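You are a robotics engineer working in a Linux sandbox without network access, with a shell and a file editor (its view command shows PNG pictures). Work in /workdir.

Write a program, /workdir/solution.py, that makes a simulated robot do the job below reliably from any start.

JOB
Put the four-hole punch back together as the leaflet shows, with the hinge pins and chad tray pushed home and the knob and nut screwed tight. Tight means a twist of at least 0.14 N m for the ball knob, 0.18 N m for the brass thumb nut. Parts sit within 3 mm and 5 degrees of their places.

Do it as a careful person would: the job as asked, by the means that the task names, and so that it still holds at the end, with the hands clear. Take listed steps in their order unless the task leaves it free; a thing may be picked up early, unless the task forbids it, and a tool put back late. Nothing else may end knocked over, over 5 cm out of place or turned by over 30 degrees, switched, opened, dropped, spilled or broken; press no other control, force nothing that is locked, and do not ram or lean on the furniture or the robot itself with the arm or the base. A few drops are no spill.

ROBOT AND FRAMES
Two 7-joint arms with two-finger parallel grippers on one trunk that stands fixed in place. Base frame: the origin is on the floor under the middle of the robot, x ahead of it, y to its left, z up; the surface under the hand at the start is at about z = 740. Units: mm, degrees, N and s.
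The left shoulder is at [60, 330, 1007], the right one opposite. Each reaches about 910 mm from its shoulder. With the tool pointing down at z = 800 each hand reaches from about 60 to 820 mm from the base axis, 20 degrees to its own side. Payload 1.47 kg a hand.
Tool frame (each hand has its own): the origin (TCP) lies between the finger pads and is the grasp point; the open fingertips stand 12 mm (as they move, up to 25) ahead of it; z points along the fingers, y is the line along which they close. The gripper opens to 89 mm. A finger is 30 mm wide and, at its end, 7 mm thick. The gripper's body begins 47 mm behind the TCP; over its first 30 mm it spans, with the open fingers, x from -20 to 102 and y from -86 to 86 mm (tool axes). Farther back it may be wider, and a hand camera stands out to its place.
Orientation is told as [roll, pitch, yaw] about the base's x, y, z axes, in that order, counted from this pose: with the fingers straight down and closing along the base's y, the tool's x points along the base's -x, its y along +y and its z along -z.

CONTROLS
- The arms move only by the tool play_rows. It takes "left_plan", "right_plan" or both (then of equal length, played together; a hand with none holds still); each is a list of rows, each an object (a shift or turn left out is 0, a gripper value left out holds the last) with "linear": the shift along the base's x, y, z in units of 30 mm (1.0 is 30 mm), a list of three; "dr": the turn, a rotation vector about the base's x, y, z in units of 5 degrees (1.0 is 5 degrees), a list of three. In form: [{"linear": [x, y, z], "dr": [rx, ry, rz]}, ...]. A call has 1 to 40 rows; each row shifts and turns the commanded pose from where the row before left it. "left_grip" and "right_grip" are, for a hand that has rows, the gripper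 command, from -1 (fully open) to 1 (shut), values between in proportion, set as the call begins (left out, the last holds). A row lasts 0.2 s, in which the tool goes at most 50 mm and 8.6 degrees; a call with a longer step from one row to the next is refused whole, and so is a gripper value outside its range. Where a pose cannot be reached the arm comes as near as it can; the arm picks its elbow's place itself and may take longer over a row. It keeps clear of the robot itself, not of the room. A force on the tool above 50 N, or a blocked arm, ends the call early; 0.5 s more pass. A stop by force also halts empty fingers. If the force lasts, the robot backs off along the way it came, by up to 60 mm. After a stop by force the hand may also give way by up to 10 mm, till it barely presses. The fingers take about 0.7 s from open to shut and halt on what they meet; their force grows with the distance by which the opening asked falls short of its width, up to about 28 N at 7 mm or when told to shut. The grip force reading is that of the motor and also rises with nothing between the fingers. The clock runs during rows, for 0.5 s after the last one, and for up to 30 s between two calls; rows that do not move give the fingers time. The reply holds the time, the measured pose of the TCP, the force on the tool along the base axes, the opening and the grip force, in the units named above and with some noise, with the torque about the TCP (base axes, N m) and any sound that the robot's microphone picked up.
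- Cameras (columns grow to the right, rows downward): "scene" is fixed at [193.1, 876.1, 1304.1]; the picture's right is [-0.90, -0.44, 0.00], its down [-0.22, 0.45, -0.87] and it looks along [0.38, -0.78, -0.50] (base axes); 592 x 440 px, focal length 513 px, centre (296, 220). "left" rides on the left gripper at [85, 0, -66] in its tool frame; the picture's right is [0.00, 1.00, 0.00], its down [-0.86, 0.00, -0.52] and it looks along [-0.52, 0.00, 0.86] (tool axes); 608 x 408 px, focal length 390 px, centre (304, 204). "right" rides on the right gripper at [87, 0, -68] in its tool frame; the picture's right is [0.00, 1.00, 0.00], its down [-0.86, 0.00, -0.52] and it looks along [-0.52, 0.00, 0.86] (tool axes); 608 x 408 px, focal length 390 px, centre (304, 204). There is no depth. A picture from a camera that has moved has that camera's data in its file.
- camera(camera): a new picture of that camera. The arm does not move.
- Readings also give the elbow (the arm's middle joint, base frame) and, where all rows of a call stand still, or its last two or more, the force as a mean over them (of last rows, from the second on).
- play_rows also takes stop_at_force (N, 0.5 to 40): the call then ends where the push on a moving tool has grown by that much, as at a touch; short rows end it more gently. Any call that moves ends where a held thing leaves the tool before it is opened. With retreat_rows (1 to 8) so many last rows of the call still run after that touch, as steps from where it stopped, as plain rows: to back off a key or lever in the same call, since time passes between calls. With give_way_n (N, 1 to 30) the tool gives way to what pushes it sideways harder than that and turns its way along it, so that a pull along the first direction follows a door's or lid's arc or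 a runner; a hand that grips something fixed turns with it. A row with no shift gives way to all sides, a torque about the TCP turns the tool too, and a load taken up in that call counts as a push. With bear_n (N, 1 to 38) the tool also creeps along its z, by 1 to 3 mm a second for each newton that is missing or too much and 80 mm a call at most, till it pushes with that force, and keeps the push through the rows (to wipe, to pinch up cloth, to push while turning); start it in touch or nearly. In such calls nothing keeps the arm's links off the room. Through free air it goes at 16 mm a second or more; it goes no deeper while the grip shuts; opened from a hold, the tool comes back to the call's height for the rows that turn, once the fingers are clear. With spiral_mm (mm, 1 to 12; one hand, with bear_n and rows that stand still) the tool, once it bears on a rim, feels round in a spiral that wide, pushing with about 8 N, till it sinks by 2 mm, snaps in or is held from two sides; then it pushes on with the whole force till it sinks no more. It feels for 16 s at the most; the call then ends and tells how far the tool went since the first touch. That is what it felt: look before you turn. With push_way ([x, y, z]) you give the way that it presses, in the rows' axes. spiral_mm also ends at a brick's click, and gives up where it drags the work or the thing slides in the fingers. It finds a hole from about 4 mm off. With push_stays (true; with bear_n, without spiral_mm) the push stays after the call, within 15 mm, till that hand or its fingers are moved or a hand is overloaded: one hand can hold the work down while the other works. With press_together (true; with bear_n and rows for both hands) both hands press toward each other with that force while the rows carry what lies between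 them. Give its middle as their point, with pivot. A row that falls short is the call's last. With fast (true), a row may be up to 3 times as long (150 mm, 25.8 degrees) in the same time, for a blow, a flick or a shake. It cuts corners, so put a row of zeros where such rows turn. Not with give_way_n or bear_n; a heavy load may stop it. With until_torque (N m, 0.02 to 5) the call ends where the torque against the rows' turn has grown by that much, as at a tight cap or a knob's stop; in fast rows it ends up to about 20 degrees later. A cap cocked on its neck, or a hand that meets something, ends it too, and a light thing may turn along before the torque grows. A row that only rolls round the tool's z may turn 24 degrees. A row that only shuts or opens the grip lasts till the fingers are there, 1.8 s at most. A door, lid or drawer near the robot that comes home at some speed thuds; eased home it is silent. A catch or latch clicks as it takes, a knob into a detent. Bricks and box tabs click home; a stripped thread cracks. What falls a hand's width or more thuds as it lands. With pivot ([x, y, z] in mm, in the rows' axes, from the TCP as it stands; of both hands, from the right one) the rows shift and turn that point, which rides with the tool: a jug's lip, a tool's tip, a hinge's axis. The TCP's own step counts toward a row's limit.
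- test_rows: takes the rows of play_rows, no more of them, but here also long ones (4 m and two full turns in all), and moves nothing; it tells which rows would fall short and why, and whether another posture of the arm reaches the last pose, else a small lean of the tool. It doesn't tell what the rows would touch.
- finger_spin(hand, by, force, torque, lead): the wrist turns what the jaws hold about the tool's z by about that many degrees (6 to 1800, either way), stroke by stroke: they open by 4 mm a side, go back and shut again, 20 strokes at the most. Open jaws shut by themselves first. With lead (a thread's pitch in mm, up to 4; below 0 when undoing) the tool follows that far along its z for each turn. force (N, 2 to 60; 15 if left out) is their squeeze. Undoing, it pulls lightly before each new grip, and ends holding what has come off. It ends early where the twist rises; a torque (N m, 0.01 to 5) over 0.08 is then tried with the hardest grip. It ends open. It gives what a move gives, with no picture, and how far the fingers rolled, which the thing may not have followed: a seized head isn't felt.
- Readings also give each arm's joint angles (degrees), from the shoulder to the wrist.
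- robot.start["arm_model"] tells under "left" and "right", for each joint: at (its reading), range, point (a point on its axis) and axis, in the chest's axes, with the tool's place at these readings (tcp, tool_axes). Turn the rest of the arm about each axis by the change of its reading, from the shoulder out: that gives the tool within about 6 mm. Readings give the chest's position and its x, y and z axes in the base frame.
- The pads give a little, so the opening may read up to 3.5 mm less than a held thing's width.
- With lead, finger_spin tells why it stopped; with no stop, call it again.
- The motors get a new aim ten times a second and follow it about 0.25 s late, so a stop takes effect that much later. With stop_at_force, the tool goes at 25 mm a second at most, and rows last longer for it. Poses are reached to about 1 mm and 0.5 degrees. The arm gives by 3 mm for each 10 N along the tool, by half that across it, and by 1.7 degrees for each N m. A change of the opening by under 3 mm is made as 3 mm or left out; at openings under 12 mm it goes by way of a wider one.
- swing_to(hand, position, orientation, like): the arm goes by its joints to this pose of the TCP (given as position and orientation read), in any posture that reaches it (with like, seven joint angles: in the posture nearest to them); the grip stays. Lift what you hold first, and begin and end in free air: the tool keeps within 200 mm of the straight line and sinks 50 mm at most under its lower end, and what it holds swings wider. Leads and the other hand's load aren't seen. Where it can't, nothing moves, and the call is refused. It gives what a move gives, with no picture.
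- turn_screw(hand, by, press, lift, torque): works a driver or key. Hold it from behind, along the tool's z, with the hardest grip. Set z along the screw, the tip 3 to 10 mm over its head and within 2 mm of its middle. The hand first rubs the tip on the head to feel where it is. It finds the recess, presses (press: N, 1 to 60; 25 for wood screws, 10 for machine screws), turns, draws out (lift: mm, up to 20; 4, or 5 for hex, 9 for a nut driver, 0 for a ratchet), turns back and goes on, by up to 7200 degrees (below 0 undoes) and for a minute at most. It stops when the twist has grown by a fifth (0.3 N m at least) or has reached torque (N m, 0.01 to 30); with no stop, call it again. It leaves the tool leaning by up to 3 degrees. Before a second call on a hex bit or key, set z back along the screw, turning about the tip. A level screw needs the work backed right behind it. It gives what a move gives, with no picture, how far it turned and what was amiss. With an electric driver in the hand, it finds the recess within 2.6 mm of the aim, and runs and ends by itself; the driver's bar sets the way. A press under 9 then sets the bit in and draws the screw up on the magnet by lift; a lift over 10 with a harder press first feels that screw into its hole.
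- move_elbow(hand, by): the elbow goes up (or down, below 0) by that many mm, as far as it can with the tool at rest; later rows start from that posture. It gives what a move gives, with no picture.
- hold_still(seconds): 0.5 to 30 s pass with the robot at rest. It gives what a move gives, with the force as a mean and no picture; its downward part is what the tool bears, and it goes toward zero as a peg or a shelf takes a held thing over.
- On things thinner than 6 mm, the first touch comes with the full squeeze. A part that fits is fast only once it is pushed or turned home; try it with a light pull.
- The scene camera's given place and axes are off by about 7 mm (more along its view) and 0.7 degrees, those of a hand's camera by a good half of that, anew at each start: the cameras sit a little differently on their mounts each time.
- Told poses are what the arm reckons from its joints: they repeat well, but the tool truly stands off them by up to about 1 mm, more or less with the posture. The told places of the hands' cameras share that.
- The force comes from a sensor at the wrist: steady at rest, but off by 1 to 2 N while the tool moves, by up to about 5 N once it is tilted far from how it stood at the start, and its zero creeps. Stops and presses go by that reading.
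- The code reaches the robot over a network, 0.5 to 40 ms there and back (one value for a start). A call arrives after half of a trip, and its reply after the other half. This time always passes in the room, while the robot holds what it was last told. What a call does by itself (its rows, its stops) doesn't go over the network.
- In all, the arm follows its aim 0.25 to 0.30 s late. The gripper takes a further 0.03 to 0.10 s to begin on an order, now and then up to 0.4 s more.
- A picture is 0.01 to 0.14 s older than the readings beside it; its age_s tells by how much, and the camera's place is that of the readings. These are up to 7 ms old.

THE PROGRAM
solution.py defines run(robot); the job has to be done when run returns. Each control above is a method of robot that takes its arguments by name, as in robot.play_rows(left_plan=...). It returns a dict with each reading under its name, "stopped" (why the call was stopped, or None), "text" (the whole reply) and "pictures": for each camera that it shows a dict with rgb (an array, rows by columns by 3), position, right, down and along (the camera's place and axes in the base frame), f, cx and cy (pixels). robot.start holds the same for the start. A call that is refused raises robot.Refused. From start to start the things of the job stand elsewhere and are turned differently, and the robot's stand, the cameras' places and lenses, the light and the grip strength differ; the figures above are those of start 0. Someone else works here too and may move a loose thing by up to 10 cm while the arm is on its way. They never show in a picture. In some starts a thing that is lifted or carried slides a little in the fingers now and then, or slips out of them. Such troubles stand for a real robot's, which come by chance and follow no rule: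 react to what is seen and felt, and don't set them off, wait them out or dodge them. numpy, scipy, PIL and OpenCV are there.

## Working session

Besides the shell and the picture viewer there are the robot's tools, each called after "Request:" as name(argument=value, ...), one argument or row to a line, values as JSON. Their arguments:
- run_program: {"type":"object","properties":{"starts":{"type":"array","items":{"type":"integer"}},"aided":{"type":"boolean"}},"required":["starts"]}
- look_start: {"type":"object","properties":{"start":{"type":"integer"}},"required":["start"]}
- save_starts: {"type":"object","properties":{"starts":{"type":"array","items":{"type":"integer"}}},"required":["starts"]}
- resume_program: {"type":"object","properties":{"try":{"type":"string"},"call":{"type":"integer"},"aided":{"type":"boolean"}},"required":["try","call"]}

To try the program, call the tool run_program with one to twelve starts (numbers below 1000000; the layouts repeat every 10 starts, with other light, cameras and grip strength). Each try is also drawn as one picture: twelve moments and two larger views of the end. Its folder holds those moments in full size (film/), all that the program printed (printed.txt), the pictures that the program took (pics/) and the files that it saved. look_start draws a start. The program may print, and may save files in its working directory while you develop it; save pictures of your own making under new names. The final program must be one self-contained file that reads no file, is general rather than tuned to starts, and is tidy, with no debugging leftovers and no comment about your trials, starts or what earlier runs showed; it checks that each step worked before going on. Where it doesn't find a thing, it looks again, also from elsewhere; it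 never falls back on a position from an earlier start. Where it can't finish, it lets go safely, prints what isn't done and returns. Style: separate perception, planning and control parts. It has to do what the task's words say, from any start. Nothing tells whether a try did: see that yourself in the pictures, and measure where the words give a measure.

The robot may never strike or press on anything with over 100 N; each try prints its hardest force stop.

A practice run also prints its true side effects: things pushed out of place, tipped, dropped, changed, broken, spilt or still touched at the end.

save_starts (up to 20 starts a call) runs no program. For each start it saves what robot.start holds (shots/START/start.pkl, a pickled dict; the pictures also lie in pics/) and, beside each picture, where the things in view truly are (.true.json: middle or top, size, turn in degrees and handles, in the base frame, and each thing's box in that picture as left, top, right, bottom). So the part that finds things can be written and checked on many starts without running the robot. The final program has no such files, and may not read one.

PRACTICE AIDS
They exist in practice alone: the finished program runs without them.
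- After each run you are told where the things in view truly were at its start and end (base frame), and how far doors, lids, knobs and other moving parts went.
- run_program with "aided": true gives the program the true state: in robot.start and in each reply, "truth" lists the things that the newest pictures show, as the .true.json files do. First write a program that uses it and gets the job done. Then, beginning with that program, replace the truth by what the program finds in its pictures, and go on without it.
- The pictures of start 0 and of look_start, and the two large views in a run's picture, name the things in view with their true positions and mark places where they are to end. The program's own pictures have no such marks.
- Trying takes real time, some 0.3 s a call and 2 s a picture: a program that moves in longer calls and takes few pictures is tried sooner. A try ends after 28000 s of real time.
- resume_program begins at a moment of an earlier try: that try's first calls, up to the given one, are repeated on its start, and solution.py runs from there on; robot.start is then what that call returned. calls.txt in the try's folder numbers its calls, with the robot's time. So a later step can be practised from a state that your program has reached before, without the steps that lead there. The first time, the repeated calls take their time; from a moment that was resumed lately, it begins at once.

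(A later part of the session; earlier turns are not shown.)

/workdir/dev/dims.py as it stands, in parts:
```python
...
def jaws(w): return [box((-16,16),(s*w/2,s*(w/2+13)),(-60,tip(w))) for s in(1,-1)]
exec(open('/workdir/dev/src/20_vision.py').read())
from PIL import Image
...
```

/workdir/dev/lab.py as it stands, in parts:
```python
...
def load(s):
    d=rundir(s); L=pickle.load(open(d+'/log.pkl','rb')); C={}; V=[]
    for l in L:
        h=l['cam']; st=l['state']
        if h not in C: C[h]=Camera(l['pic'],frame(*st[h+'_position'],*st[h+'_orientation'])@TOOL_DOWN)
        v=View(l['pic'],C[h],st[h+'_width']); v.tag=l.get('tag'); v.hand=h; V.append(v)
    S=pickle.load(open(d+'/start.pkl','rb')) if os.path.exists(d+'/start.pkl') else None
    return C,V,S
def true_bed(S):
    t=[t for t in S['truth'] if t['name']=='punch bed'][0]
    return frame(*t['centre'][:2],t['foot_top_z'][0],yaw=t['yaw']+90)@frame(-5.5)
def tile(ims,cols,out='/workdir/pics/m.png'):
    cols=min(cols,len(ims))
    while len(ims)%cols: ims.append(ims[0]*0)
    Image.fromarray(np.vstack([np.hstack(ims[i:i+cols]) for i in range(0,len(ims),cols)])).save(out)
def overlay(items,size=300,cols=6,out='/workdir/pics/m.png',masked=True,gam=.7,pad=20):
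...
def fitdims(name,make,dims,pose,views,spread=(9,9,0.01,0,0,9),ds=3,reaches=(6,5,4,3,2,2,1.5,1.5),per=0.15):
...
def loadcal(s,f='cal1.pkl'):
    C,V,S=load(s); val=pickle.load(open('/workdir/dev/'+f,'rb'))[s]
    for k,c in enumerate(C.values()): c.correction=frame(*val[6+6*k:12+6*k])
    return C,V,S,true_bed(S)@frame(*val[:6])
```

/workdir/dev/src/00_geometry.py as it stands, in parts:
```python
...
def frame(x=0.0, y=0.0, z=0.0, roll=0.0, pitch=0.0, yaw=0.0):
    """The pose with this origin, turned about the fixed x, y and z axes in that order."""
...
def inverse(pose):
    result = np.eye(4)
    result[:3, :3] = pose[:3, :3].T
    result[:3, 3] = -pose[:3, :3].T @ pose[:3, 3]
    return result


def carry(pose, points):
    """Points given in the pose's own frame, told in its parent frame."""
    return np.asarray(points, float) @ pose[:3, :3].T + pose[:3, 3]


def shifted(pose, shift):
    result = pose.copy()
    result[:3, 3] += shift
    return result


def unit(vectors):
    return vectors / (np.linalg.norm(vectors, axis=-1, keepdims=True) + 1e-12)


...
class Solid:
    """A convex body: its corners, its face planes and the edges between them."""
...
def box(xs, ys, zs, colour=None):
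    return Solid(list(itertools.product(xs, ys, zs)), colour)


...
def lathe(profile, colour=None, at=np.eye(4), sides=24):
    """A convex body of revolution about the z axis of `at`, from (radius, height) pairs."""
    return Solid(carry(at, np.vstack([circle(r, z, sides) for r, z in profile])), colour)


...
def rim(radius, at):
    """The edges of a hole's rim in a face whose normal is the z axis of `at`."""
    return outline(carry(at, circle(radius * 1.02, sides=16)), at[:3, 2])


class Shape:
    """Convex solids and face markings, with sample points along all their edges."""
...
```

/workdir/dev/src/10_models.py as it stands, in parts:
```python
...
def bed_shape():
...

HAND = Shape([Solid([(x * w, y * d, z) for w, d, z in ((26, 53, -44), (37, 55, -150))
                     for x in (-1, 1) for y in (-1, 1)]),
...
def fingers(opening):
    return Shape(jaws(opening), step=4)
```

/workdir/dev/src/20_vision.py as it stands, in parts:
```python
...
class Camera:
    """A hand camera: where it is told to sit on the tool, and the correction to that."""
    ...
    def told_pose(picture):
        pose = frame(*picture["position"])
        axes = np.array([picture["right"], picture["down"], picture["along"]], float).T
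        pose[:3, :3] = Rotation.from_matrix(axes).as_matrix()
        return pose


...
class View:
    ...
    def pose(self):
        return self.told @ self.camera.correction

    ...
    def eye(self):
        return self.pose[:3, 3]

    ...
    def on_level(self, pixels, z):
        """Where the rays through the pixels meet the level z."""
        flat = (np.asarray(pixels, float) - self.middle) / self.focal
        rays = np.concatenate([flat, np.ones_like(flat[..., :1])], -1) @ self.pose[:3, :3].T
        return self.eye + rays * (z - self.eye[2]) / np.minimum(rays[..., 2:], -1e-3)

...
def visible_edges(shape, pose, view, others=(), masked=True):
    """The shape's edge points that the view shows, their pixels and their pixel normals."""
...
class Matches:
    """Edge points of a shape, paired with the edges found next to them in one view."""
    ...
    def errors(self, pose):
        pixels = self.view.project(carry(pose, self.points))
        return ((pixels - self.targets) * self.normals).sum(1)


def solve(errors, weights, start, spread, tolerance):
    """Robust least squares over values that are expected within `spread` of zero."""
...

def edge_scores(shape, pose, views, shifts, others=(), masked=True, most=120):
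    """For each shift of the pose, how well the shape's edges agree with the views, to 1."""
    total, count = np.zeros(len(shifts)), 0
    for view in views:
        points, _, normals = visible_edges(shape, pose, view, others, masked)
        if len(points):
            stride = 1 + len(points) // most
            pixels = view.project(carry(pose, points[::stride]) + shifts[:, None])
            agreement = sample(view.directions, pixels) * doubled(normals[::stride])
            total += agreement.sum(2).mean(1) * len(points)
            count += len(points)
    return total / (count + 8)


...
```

View /workdir/pics/m.png

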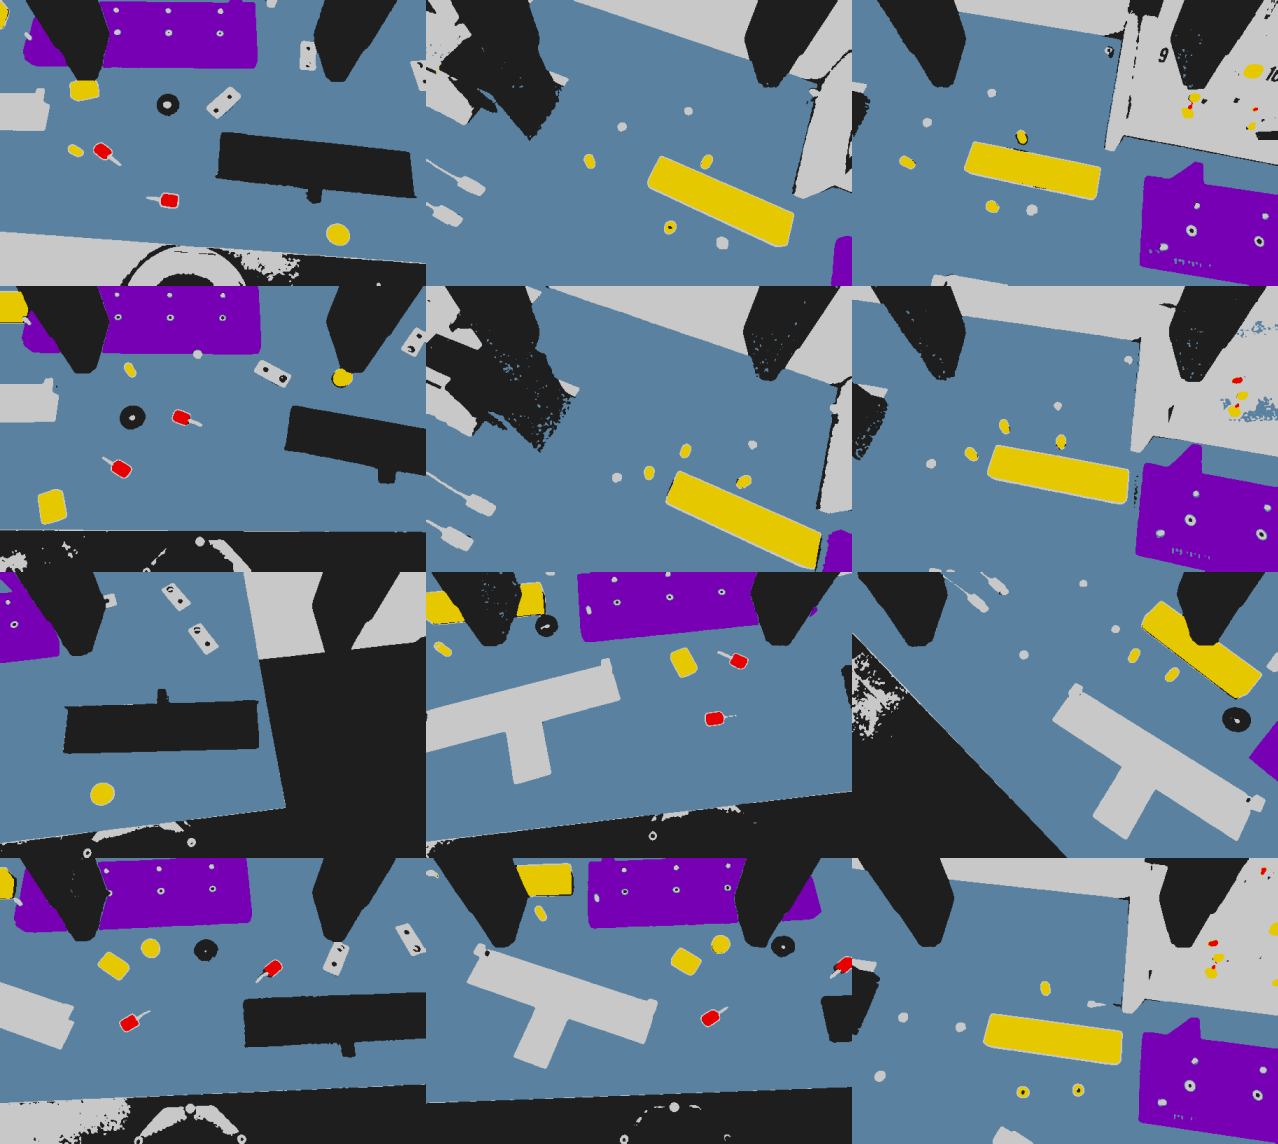

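```bash
cd /workdir/dev; python - <<'EOF'
import re
p='src/10_models.py'; s=open(p).read()
s=s.replace('''HAND = Shape(''','''def fingertips_shape(opening):
    """The plates, pads and ribs of both fingers, as the hand's camera sees them."""
    tip, solids = np.sqrt(57.7 ** 2 - (opening / 2 - 8.3) ** 2) - 34.3, []
    for side in (1, -1):
        for half_width, ys, short in ((15.6, (0, 2), 0), (15.7, (2, 7), 0.9), (7.6, (7, 14), 9.8)):
            solids.append(box((-half_width, half_width), side * (opening / 2 + np.array(ys)),
                              (tip - 37.7, tip - short)))
    return Shape(solids)


HAND = Shape(''')
open(p,'w').write(s)
p='src/20_vision.py'; s=open(p).read()
s=s.replace('''def edge_scores(''','''def calibrate(views, shape, pose):
    """Corrects the cameras' mounts from views of one thing and of the fingers.

    Gives the thing's pose.
    """
    cameras = list({view.camera: None for view in views})
    tips = [fingertips_shape(view.opening) for view in views]
    spread = [10, 10, 10, 0, 0, 5] + [3, 3, 6, 0.5, 0.5, 0.5] * len(cameras)
    first_view = len(spread)
    spread += [0.25] * 3 * len(views)

    def poses(values):
        for camera, correction in zip(cameras, values[6:first_view].reshape(-1, 6)):
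            camera.correction = frame(*correction)
        thing = pose @ frame(*values[:6])
        return ([shifted(thing, play) for play in values[first_view:].reshape(-1, 3)]
                + [view.tool for view in views])

    values = np.zeros(len(spread))
    for reach in (16, 12, 9, 7, 5, 3, 2, 1.5):
        matches = [Matches(shape, at, view, reach) for view, at in zip(views, poses(values))]
        weights = [m.weights for m in matches]
        if reach < 7:
            matches += [Matches(t, v.tool, v, 2 * reach, masked=False) for t, v in zip(tips, views)]
            weights += [0.1 * m.weights for m in matches[len(views):]]
        values = solve(lambda v: np.concatenate([m.errors(at) for m, at in zip(matches, poses(v))]),
                       np.concatenate(weights), values, spread, 0.7 * reach)
    poses(values)
    return pose @ frame(*values[:6])


def edge_scores(''')
open(p,'w').write(s)
EOF
cat > t1.py <<'EOF'
exec(open('/workdir/dev/lab.py').read())
BED=bed_shape()
def six(T): return np.r_[T[:3,3],Rotation.from_matrix(T[:3,:3]).as_euler('xyz',degrees=True)]
out={}
for s in range(60,70):
    C,V,S=load(s); tb=true_bed(S)
    b2=calibrate([V[i] for i in(0,1,2,10,11,12)],BED,tb@frame(3,-3,4,yaw=1)); v2=np.r_[six(inverse(tb)@b2),*[six(c.correction) for c in C.values()]]
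    V=[v for v in V if len(visible_edges(BED,tb,v)[0])>150]
    t=time.time(); b=calibrate(V,BED,tb); out[s]=val=np.r_[six(inverse(tb)@b),*[six(c.correction) for c in C.values()]]
    print(s,val[[0,1,2,5]],(v2-val)[[0,1,2,5]],(v2-val)[6:],round(time.time()-t,1))
C,V,S=load('003_start0'); tb=frame(613.6,13.05,740,yaw=-.94)
b=calibrate([v for v in V if len(visible_edges(BED,tb,v)[0])>150],BED,tb); print(six(b),[six(c.correction) for c in C.values()])
out['003_start0']=np.r_[six(b),*[six(c.correction) for c in C.values()]]
pickle.dump(out,open('cal1.pkl','wb'))
EOF
sed -i 's/return C,V,S,true_bed(S)@frame/return C,V,S,(true_bed(S) if S else np.eye(4))@frame/' lab.py; python t1.py
cat > t2.py <<'EOF'
exec(open('/workdir/dev/lab.py').read())
C,V,S,bed=loadcal('003_start0')
tile([(255*(V[i].rgb[::-1,::-1]/255.)**.8).astype(np.uint8) for i in (35,36,37,38,39,52)],3)
EOF
python t2.py
```

```text
60 [-0.68  0.03 -1.14 -0.01] [-0.   -0.12 -0.25 -0.05] [ 0.08 -0.01  0.1   0.01 -0.01  0.05  0.05  0.    0.15  0.02 -0.01  0.05] 2.4
61 [-0.47  0.3  -0.07 -0.16] [ 0.79  3.5  17.36  1.16] [  2.45   6.29 -15.88  -0.33   0.31  -1.     0.63  12.53 -14.55   0.46   0.47  -0.96] 2.2
62 [ 0.06  0.13  0.14 -0.2 ] [ 0.09 -0.13 -0.15 -0.02] [ 0.09 -0.04  0.1   0.01 -0.03  0.01  0.04  0.02  0.1   0.01 -0.01  0.03] 2.3
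63 [-0.45 -0.15 -0.16  0.06] [-0.02 -0.02 -0.02 -0.03] [ 0.03 -0.02  0.18  0.01 -0.01  0.02  0.01  0.    0.    0.02  0.    0.05] 2.4
64 [ 0.48  0.18 -0.21  0.21] [0.3  0.8  8.53 0.12] [ 1.7   3.15 -8.22 -0.19 -0.11 -0.1   0.14  5.07 -6.93  0.03  0.09 -0.1 ] 2.3
65 [-0.44 -0.09 -0.41  0.2 ] [-0.09 -0.11 -0.05 -0.13] [ 0.11  0.03 -0.01  0.    0.    0.09  0.24 -0.08  0.15 -0.02 -0.08  0.11] 2.2
66 [-0.28 -0.5  -0.57  0.4 ] [ 0.77 -2.11 15.31 -0.73] [  0.04  10.02 -12.64   0.2   -0.35   0.59  -2.49   5.85 -13.81  -0.21  -0.14   0.64] 2.3
67 [-0.23 -0.17  0.5  -0.19] [-0.02  0.13 -0.13 -0.04] [-0.02  0.09  0.12  0.03  0.01  0.02  0.08 -0.09  0.   -0.02 -0.02  0.03] 2.2
68 [-0.28  0.33  0.14 -0.44] [ 0.18  0.05 -0.3   0.05] [-0.13 -0.06  0.22 -0.03  0.04 -0.06 -0.1   0.    0.19  0.02  0.03 -0.04] 2.5
69 [-0.32  0.13  0.23 -0.05] [-0.05 -0.02 -0.16 -0.11] [ 0.24 -0.06  0.17 -0.   -0.08  0.09  0.16 -0.03  0.17 -0.   -0.05  0.09] 2.3
[613.86  13.12 739.84   0.     0.    -0.94] [array([-2.08, -0.55, -0.35, -0.05,  0.13, -0.14]), array([ -0.63,   3.74, -12.09,  -0.02,   0.21,   0.37])]
```

View /workdir/pics/m.png

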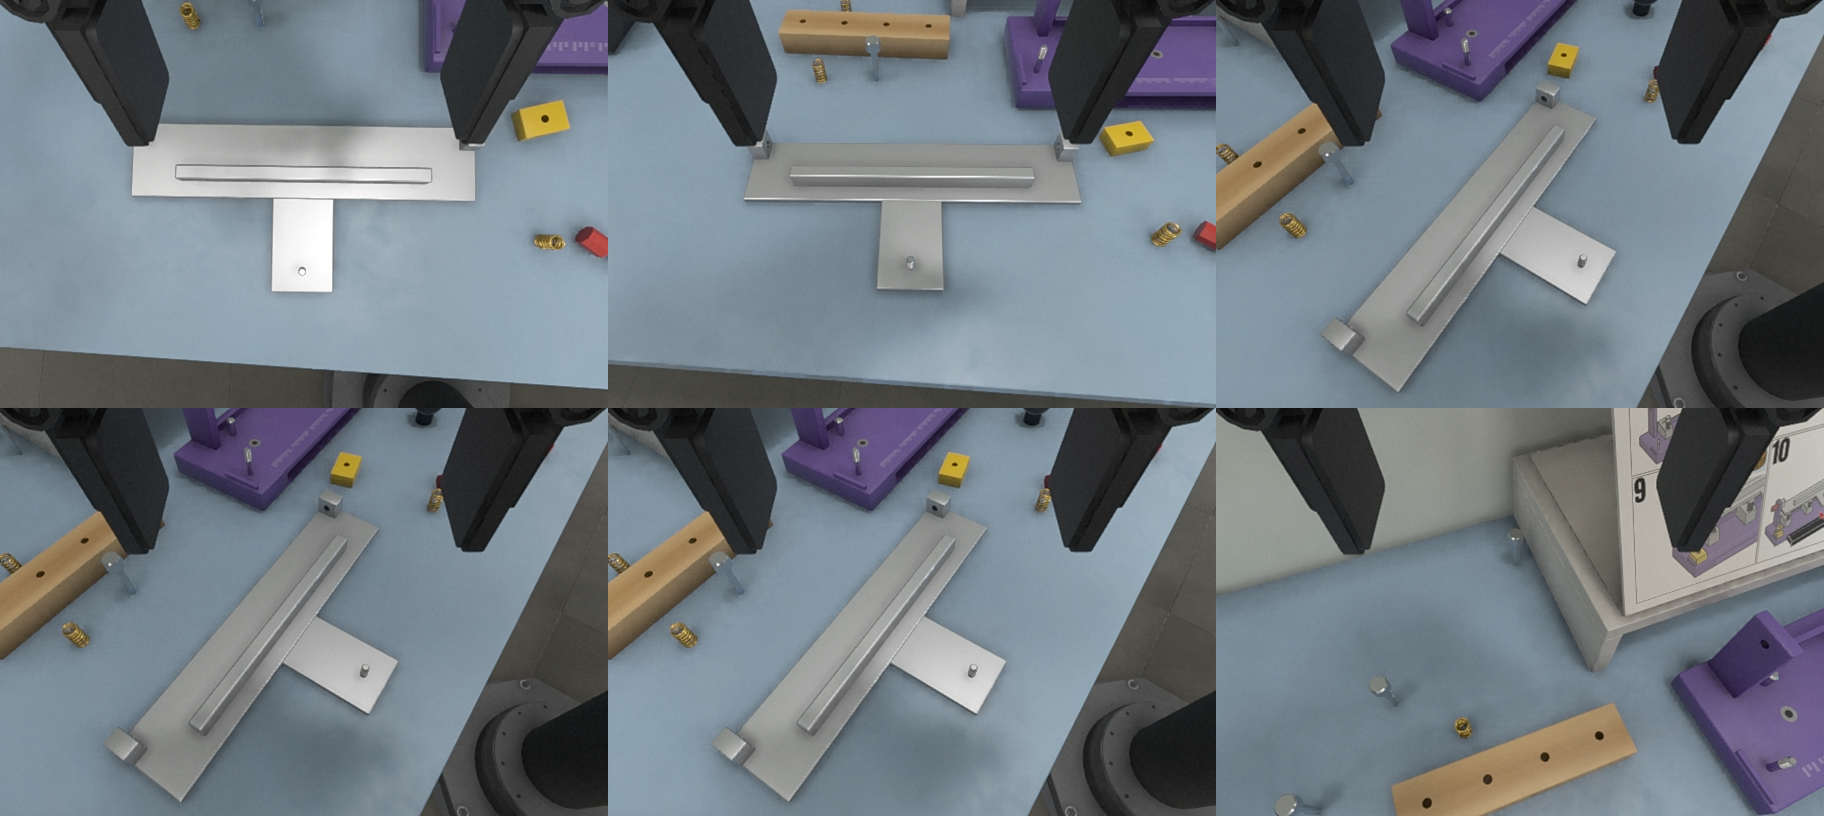

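```bash
cd /workdir/dev; cat > t2.py <<'EOF'
exec(open('/workdir/dev/lab.py').read())
C,V,S,bed=loadcal('003_start0'); z=bed[2,3]
def lever(x0,x1,w,t,tx,tw,r0,r1,rw,rz,sx,sr,sz,l0,l1,ly,lz,hz,hr):
    S=[box((x0,x1),(-w,w),(0,t)),box((tx,x0),(-tw,tw),(0,t)),box((r0,r1),(-rw,rw),(t,rz)),lathe([(sr,t),(sr,sz)],at=frame(sx),sides=16)]
    S+=[box((l0,l1),(s*ly,s*w),(t,lz)) for s in(1,-1)]
    M=[e for s in(1,-1) for e in rim(hr,frame(0,s*ly,hz,roll=90*s))+rim(hr,frame(0,s*w,hz,roll=-90*s))]
    return Shape(S,M,3)
vs=[V[i] for i in(35,36,37,38,43,44,45,46,47)]
O=fitdims('lever',lever,dict(x0=-51,x1=9,w=140,t=5,tx=-126,tw=24,r0=-36,r1=-24,rw=100,rz=19,sx=-110,sr=3,sz=17,l0=-9,l1=9,ly=126,lz=23,hz=14.5,hr=3.1),frame(456,292,z,yaw=-1)@frame(58),vs,reaches=(12,9,6,5,4,3,2,2,1.5))[1:4]
def rack(a,b,h,y1,y2,r): return Shape([box((-a,a),(-b,b),(0,h))],[e for y in(y1,y2,-y1,-y2) for e in rim(r,frame(0,y,h))],3)
p=V[52].on_level([608-298,408-349],z+30); print(p)
O+=fitdims('rack',rack,dict(a=17,b=84,h=30,y1=20,y2=60,r=3.3),frame(*p[:2],z,yaw=-1),[V[i] for i in(52,36,40,41,42,37,45,46)],reaches=(9,6,5,4,3,2,2,1.5))[:1]
def pin(r,h0,h1,rs,tz,rt): return Shape([lathe([(rt,0),(rs,tz),(rs,h0)],sides=16),lathe([(r,h0),(r,h1)])],step=1)
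for xy in((611,327),(760,410),(705,485)):
    O+=fitdims('pin',pin,dict(r=7,h0=40,h1=48,rs=3,tz=1,rt=2.2),frame(*xy,z),[V[i] for i in(40,41,42,36,37,38,52,45,46)],spread=(3,3,.01,0,0,0),reaches=(3,2,2,1.5))[:2]
def spring(r,h): return Shape([lathe([(r,0),(r,h)])],step=1)
for xy in((612,383),(714,364)):
    O+=fitdims('spring',spring,dict(r=5.7,h=22),frame(*xy,z),[V[i] for i in(40,41,42,36,37,38,52,45,46)],spread=(3,3,.01,0,0,0),reaches=(3,2,2,1.5))[:3]
overlay(O[:15],330,5)
EOF
python t2.py
```

```text
lever [511.08 291.87 739.85] -1.27 {'x0': -46.77, 'x1': 12.58, 'w': 139.16, 't': 3.67, 'tx': -121.97, 'tw': 24.17, 'r0': -33.95, 'r1': -24.12, 'rw': 99.83, 'rz': 18.79, 'sx': -104.73, 'sr': 2.74, 'sz': 8.11, 'l0': -6.12, 'l1': 12.86, 'ly': 126.52, 'lz': 21.99, 'hz': 21.79, 'hr': 0.05} res 0.29
[674.6  338.64 769.84]
rack [669.55 339.23 739.84] -4.21 {'a': 16.59, 'b': 87.26, 'h': 27.63, 'y1': 20.46, 'y2': 58.99, 'r': 4.34} res 0.66
pin [610.87 327.36 739.84] 0.0 {'r': 6.22, 'h0': 38.2, 'h1': 47.28, 'rs': 2.75, 'tz': 1.17, 'rt': 2.38} res 0.48
pin [761.43 412.1  739.84] 0.0 {'r': 6.82, 'h0': 37.1, 'h1': 46.75, 'rs': 2.81, 'tz': 1.52, 'rt': 2.48} res 0.22
pin [704.9  485.7  739.84] 0.0 {'r': 6.79, 'h0': 38.64, 'h1': 47.49, 'rs': 2.48, 'tz': 0.69, 'rt': 2.08} res 0.26
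spring [611.7  383.73 739.85] 0.0 {'r': 5.58, 'h': 21.44} res 0.3
spring [713.79 364.72 739.84] 0.0 {'r': 5.6, 'h': 20.7} res 0.36
```

View /workdir/pics/m.png

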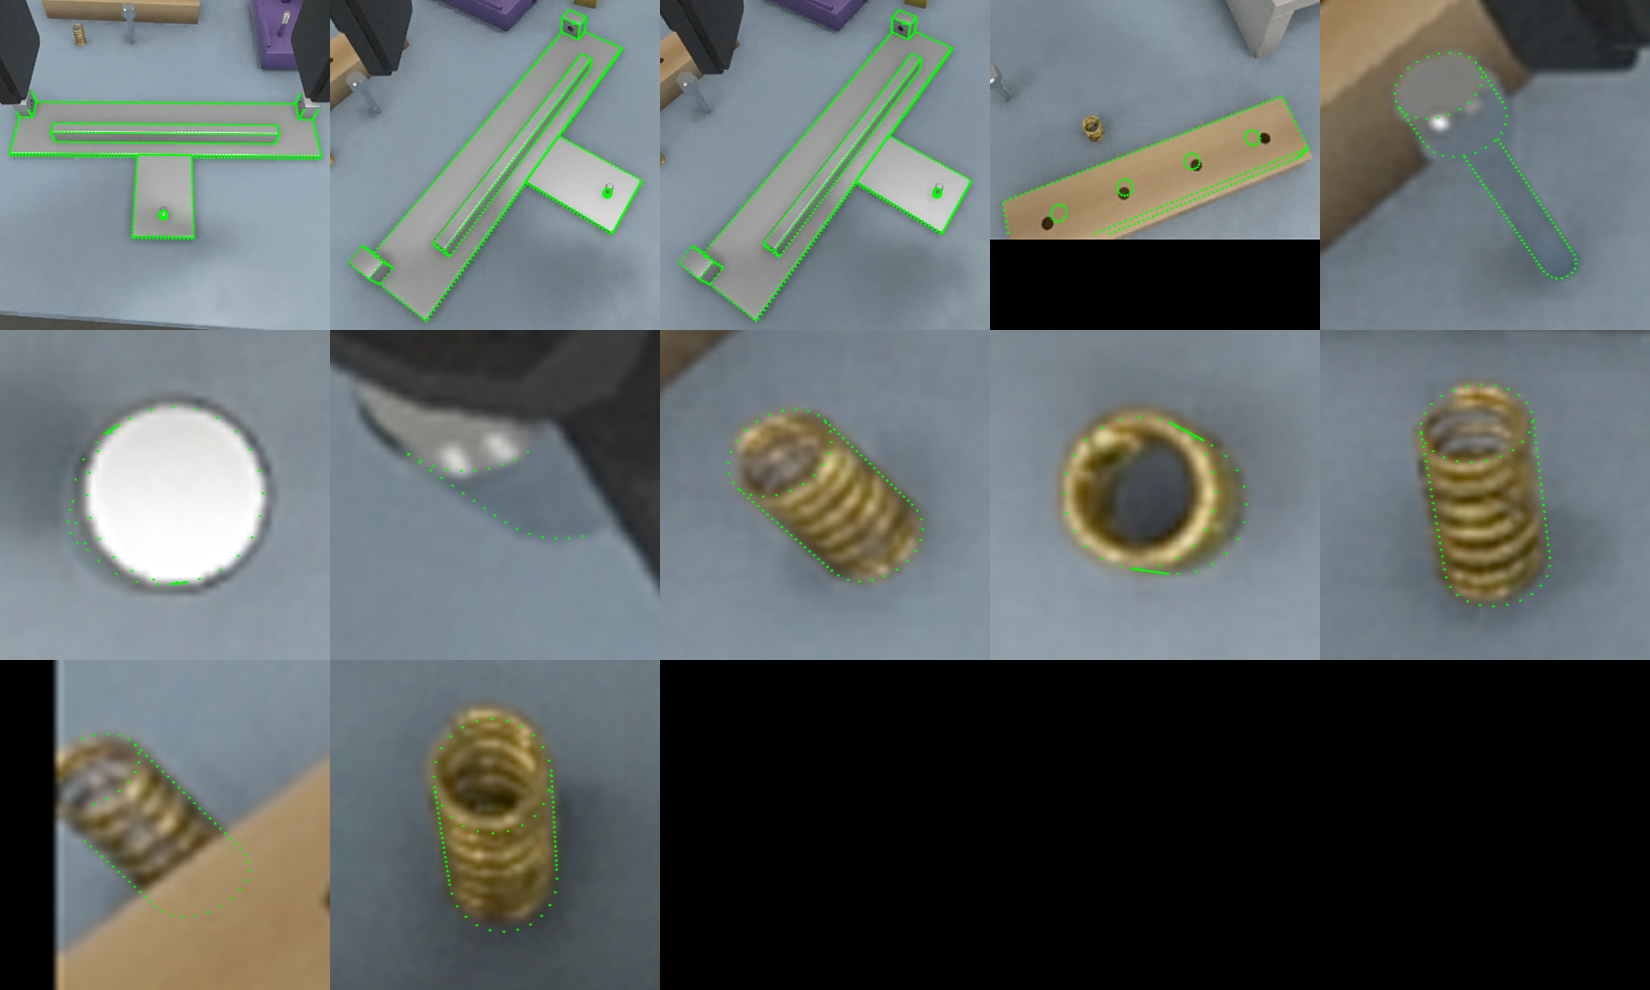

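```bash
cd /workdir/dev; cat > t2.py <<'EOF'
exec(open('/workdir/dev/lab.py').read())
C,V,S,bed=loadcal('003_start0'); z=bed[2,3]
def lever(x0,x1,w,t,tx,tw,r0,r1,rw,rz,sx,sr,sz,l0,l1,ly,lz,hz,hr):
    S=[box((x0,x1),(-w,w),(0,t)),box((tx,x0),(-tw,tw),(0,t)),box((r0,r1),(-rw,rw),(t,rz)),lathe([(sr,t),(sr,sz)],at=frame(sx),sides=16)]
    S+=[box((l0,l1),(s*ly,s*w),(t,lz)) for s in(1,-1)]
    M=[e for s in(1,-1) for e in rim(hr,frame(0,s*ly,hz,roll=90*s))+rim(hr,frame(0,s*w,hz,roll=-90*s))]
    return Shape(S,M,3)
vs=[V[i] for i in(35,36,37,38,43,44,45,46,47)]
O=fitdims('lever',lever,dict(x0=-50.1,x1=9.2,w=139.2,t=4,tx=-125.3,tw=24,r0=-37.3,r1=-27.5,rw=100,rz=19,sx=-108,sr=3,sz=18,l0=-9.3,l1=9.3,ly=126.5,lz=22,hz=13,hr=3.1),frame(511.08,291.87,z,yaw=-1.27)@frame(3.37),vs,reaches=(3,2,2,1.5))[1:3]
def rack(a,b,h,y1,y2,r): return Shape([box((-a,a),(-b,b),(0,h))],[e for y in(y1,y2,-y1,-y2) for e in rim(r,frame(0,y,h))],3)
O+=fitdims('rack',rack,dict(a=19,b=87,h=28,y1=22,y2=66,r=3.3),frame(667,339,z,yaw=-3),[V[i] for i in(52,36,40,41,42,37,45,46)],reaches=(6,5,4,3,2,2,1.5))[:1]
v=V[52]
def bp(u,w,h): return carry(inverse(bed),v.on_level([607-(u-1216),407-(w-408)],z+h))
print(bp(1591,665,0),bp(1607,672,0),bp(1514,516,0),[bp(1607,628,h) for h in(60,75)],bp(1512,459,75),bp(1627,614,75))
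def tri(obs):
    A=np.zeros((3,3));b=np.zeros(3)
    for v,p in obs:
        d=unit(v.on_level(p,0)-v.eye); M=np.eye(3)-np.outer(d,d); A+=M; b+=M@v.eye
    return np.linalg.solve(A,b)
overlay(O,400,3)
EOF
python t2.py; cat ../start0/pics/000_scene.json
```

```text
lever [514.55 291.77 739.85] -1.27 {'x0': -50.23, 'x1': 9.15, 'w': 139.28, 't': 3.51, 'tx': -125.48, 'tw': 24.18, 'r0': -37.49, 'r1': -27.58, 'rw': 99.89, 'rz': 18.68, 'sx': -108.42, 'sr': 2.54, 'sz': 19.43, 'l0': -9.57, 'l1': 9.41, 'ly': 126.58, 'lz': 21.89, 'hz': 12.66, 'hr': 2.74} res 0.29
rack [667.31 340.05 739.85] -4.22 {'a': 19.84, 'b': 87.65, 'h': 25.0, 'y1': 22.06, 'y2': 66.24, 'r': 3.16} res 0.29
[105.02 230.12   0.  ] [ 93.38 220.36   0.  ] [302.85 221.51   0.  ] [array([107.94, 224.26,  60.  ]), array([101.85, 230.86,  75.  ])] [305.02 220.72  75.  ] [106.22 211.24  75.  ]
{"position": [193.1, 876.1, 1304.1], "right": [-0.899, -0.438, 0.0], "down": [-0.2186, 0.4486, -0.8666], "along": [0.3796, -0.779, -0.499], "f": 513.1, "cx": 296.0, "cy": 220.0, "age_s": 0.027}
```

```bash
cd /workdir/dev; cat > t2.py <<'EOF'
exec(open('/workdir/dev/lab.py').read())
import json
C,V,S,bed=loadcal(60); z=bed[2,3]
j=json.load(open('../start0/pics/000_scene.json')); T=Camera.told_pose(j); st=frame(613.86,13.12,740,yaw=-.94)@frame(105,8,yaw=-3.2)
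for u in((104,65),(181,221),(112,215),(110,195),(173,230)):
    e=carry(inverse(st),T[:3,3]); d=(inverse(st)@T)[:3,:3]@[(u[0]-296)/513.1,(u[1]-220)/513.1,1]; print([ (e+d*(y-e[1])/d[1]) for y in(200,222)])
def stand(w,d,h,t,p,lx,lw,ly,tl):
    S=[box((0,d),(-w,w),(h-t,h))]+[box((0,d),(s*(w-p),s*w),(0,h-t)) for s in(1,-1)]
    S.append(Solid(carry(frame(lx,ly,h,pitch=tl),box((0,2),(-lw,lw),(0,300)).corners)))
    return Shape(S,step=6)
O=[(stand(222,210,75,15,15,10,200,0,25),shifted(st,[0,0,z-740]),V[i]) for i in(0,8,17,18)]
overlay(O,450,4)
EOF
python t2.py
```

```text
[array([156.55, 200.  , 352.82]), array([130.04, 222.  , 360.36])]
[array([ 22.32, 200.  ,  78.97]), array([  0.6 , 222.  ,  96.28])]
[array([216.65, 200.  ,  37.08]), array([187.99, 222.  ,  55.88])]
[array([210.12, 200.  ,  85.76]), array([181.7 , 222.  , 102.83])]
[array([ 46.44, 200.  ,  51.85]), array([ 23.86, 222.  ,  70.13])]
```

View /workdir/pics/m.png

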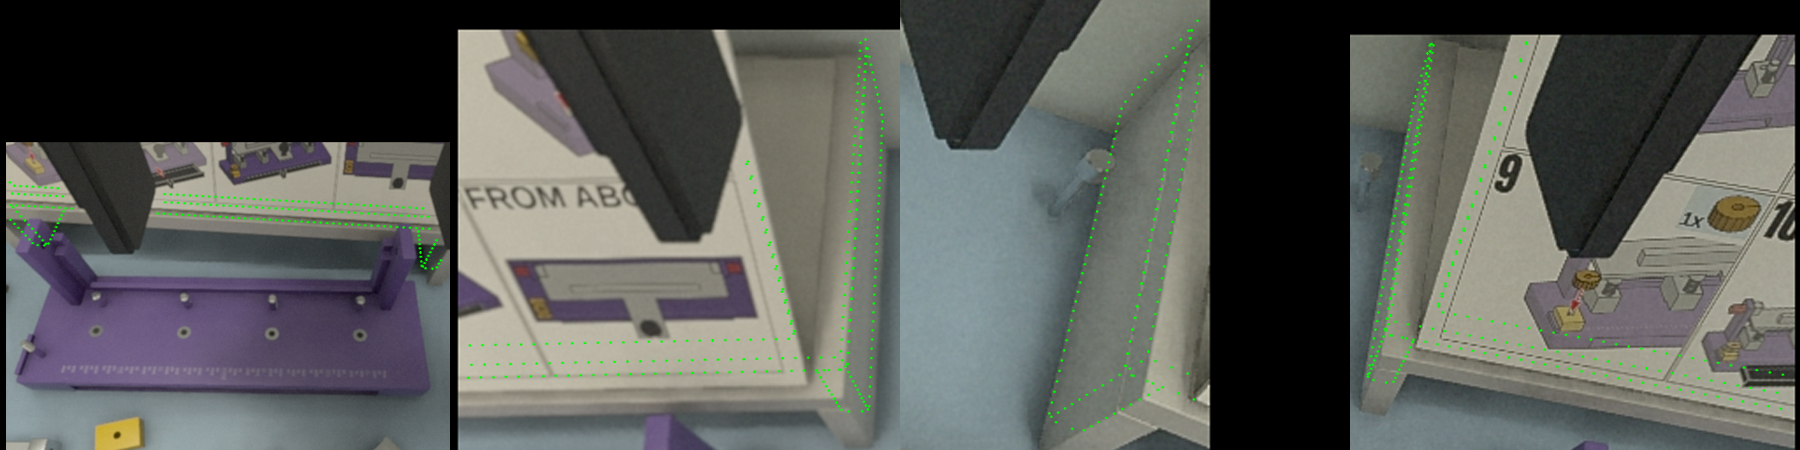

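```bash
cd /workdir/dev; cat > t2.py <<'EOF'
exec(open('/workdir/dev/lab.py').read())
C,V,S,bed=loadcal(60); z=bed[2,3]
st=bed@frame(82,0,yaw=-3.2)
def stand(w,d,h,t,p,lx,lw,ly,tl,lz):
    S=[box((0,d),(-w,w),(h-t,h))]+[box((0,d),(s*(w-p),s*w),(0,h-t)) for s in(1,-1)]
    S.append(Solid(carry(frame(lx,ly,lz,pitch=tl),box((0,2),(-lw,lw),(0,150)).corners)))
    return Shape(S,step=6)
O=fitdims('stand',stand,dict(w=226,d=210,h=75,t=18,p=18,lx=12,lw=207,ly=0,tl=25,lz=78),st,[V[i] for i in(0,8,17,18,1,2,3,4,7,9,10,11,12,13,14,19)],reaches=(9,7,6,5,4,3,2,2))
print(inverse(bed)@O[0][1])
overlay(O[:4],450,4)
EOF
python t2.py
```

```text
stand [696.95  14.34 729.86] -4.29 {'w': 230.11, 'd': 203.37, 'h': 79.03, 't': 14.56, 'p': 19.99, 'lx': 4.25, 'lw': 205.18, 'ly': 0.81, 'tl': 29.18, 'lz': 85.34} res 0.18
[[ 1.    0.06  0.   83.89]
 [-0.06  1.    0.    3.72]
 [ 0.    0.    1.   -0.17]
 [ 0.    0.    0.    1.  ]]
```

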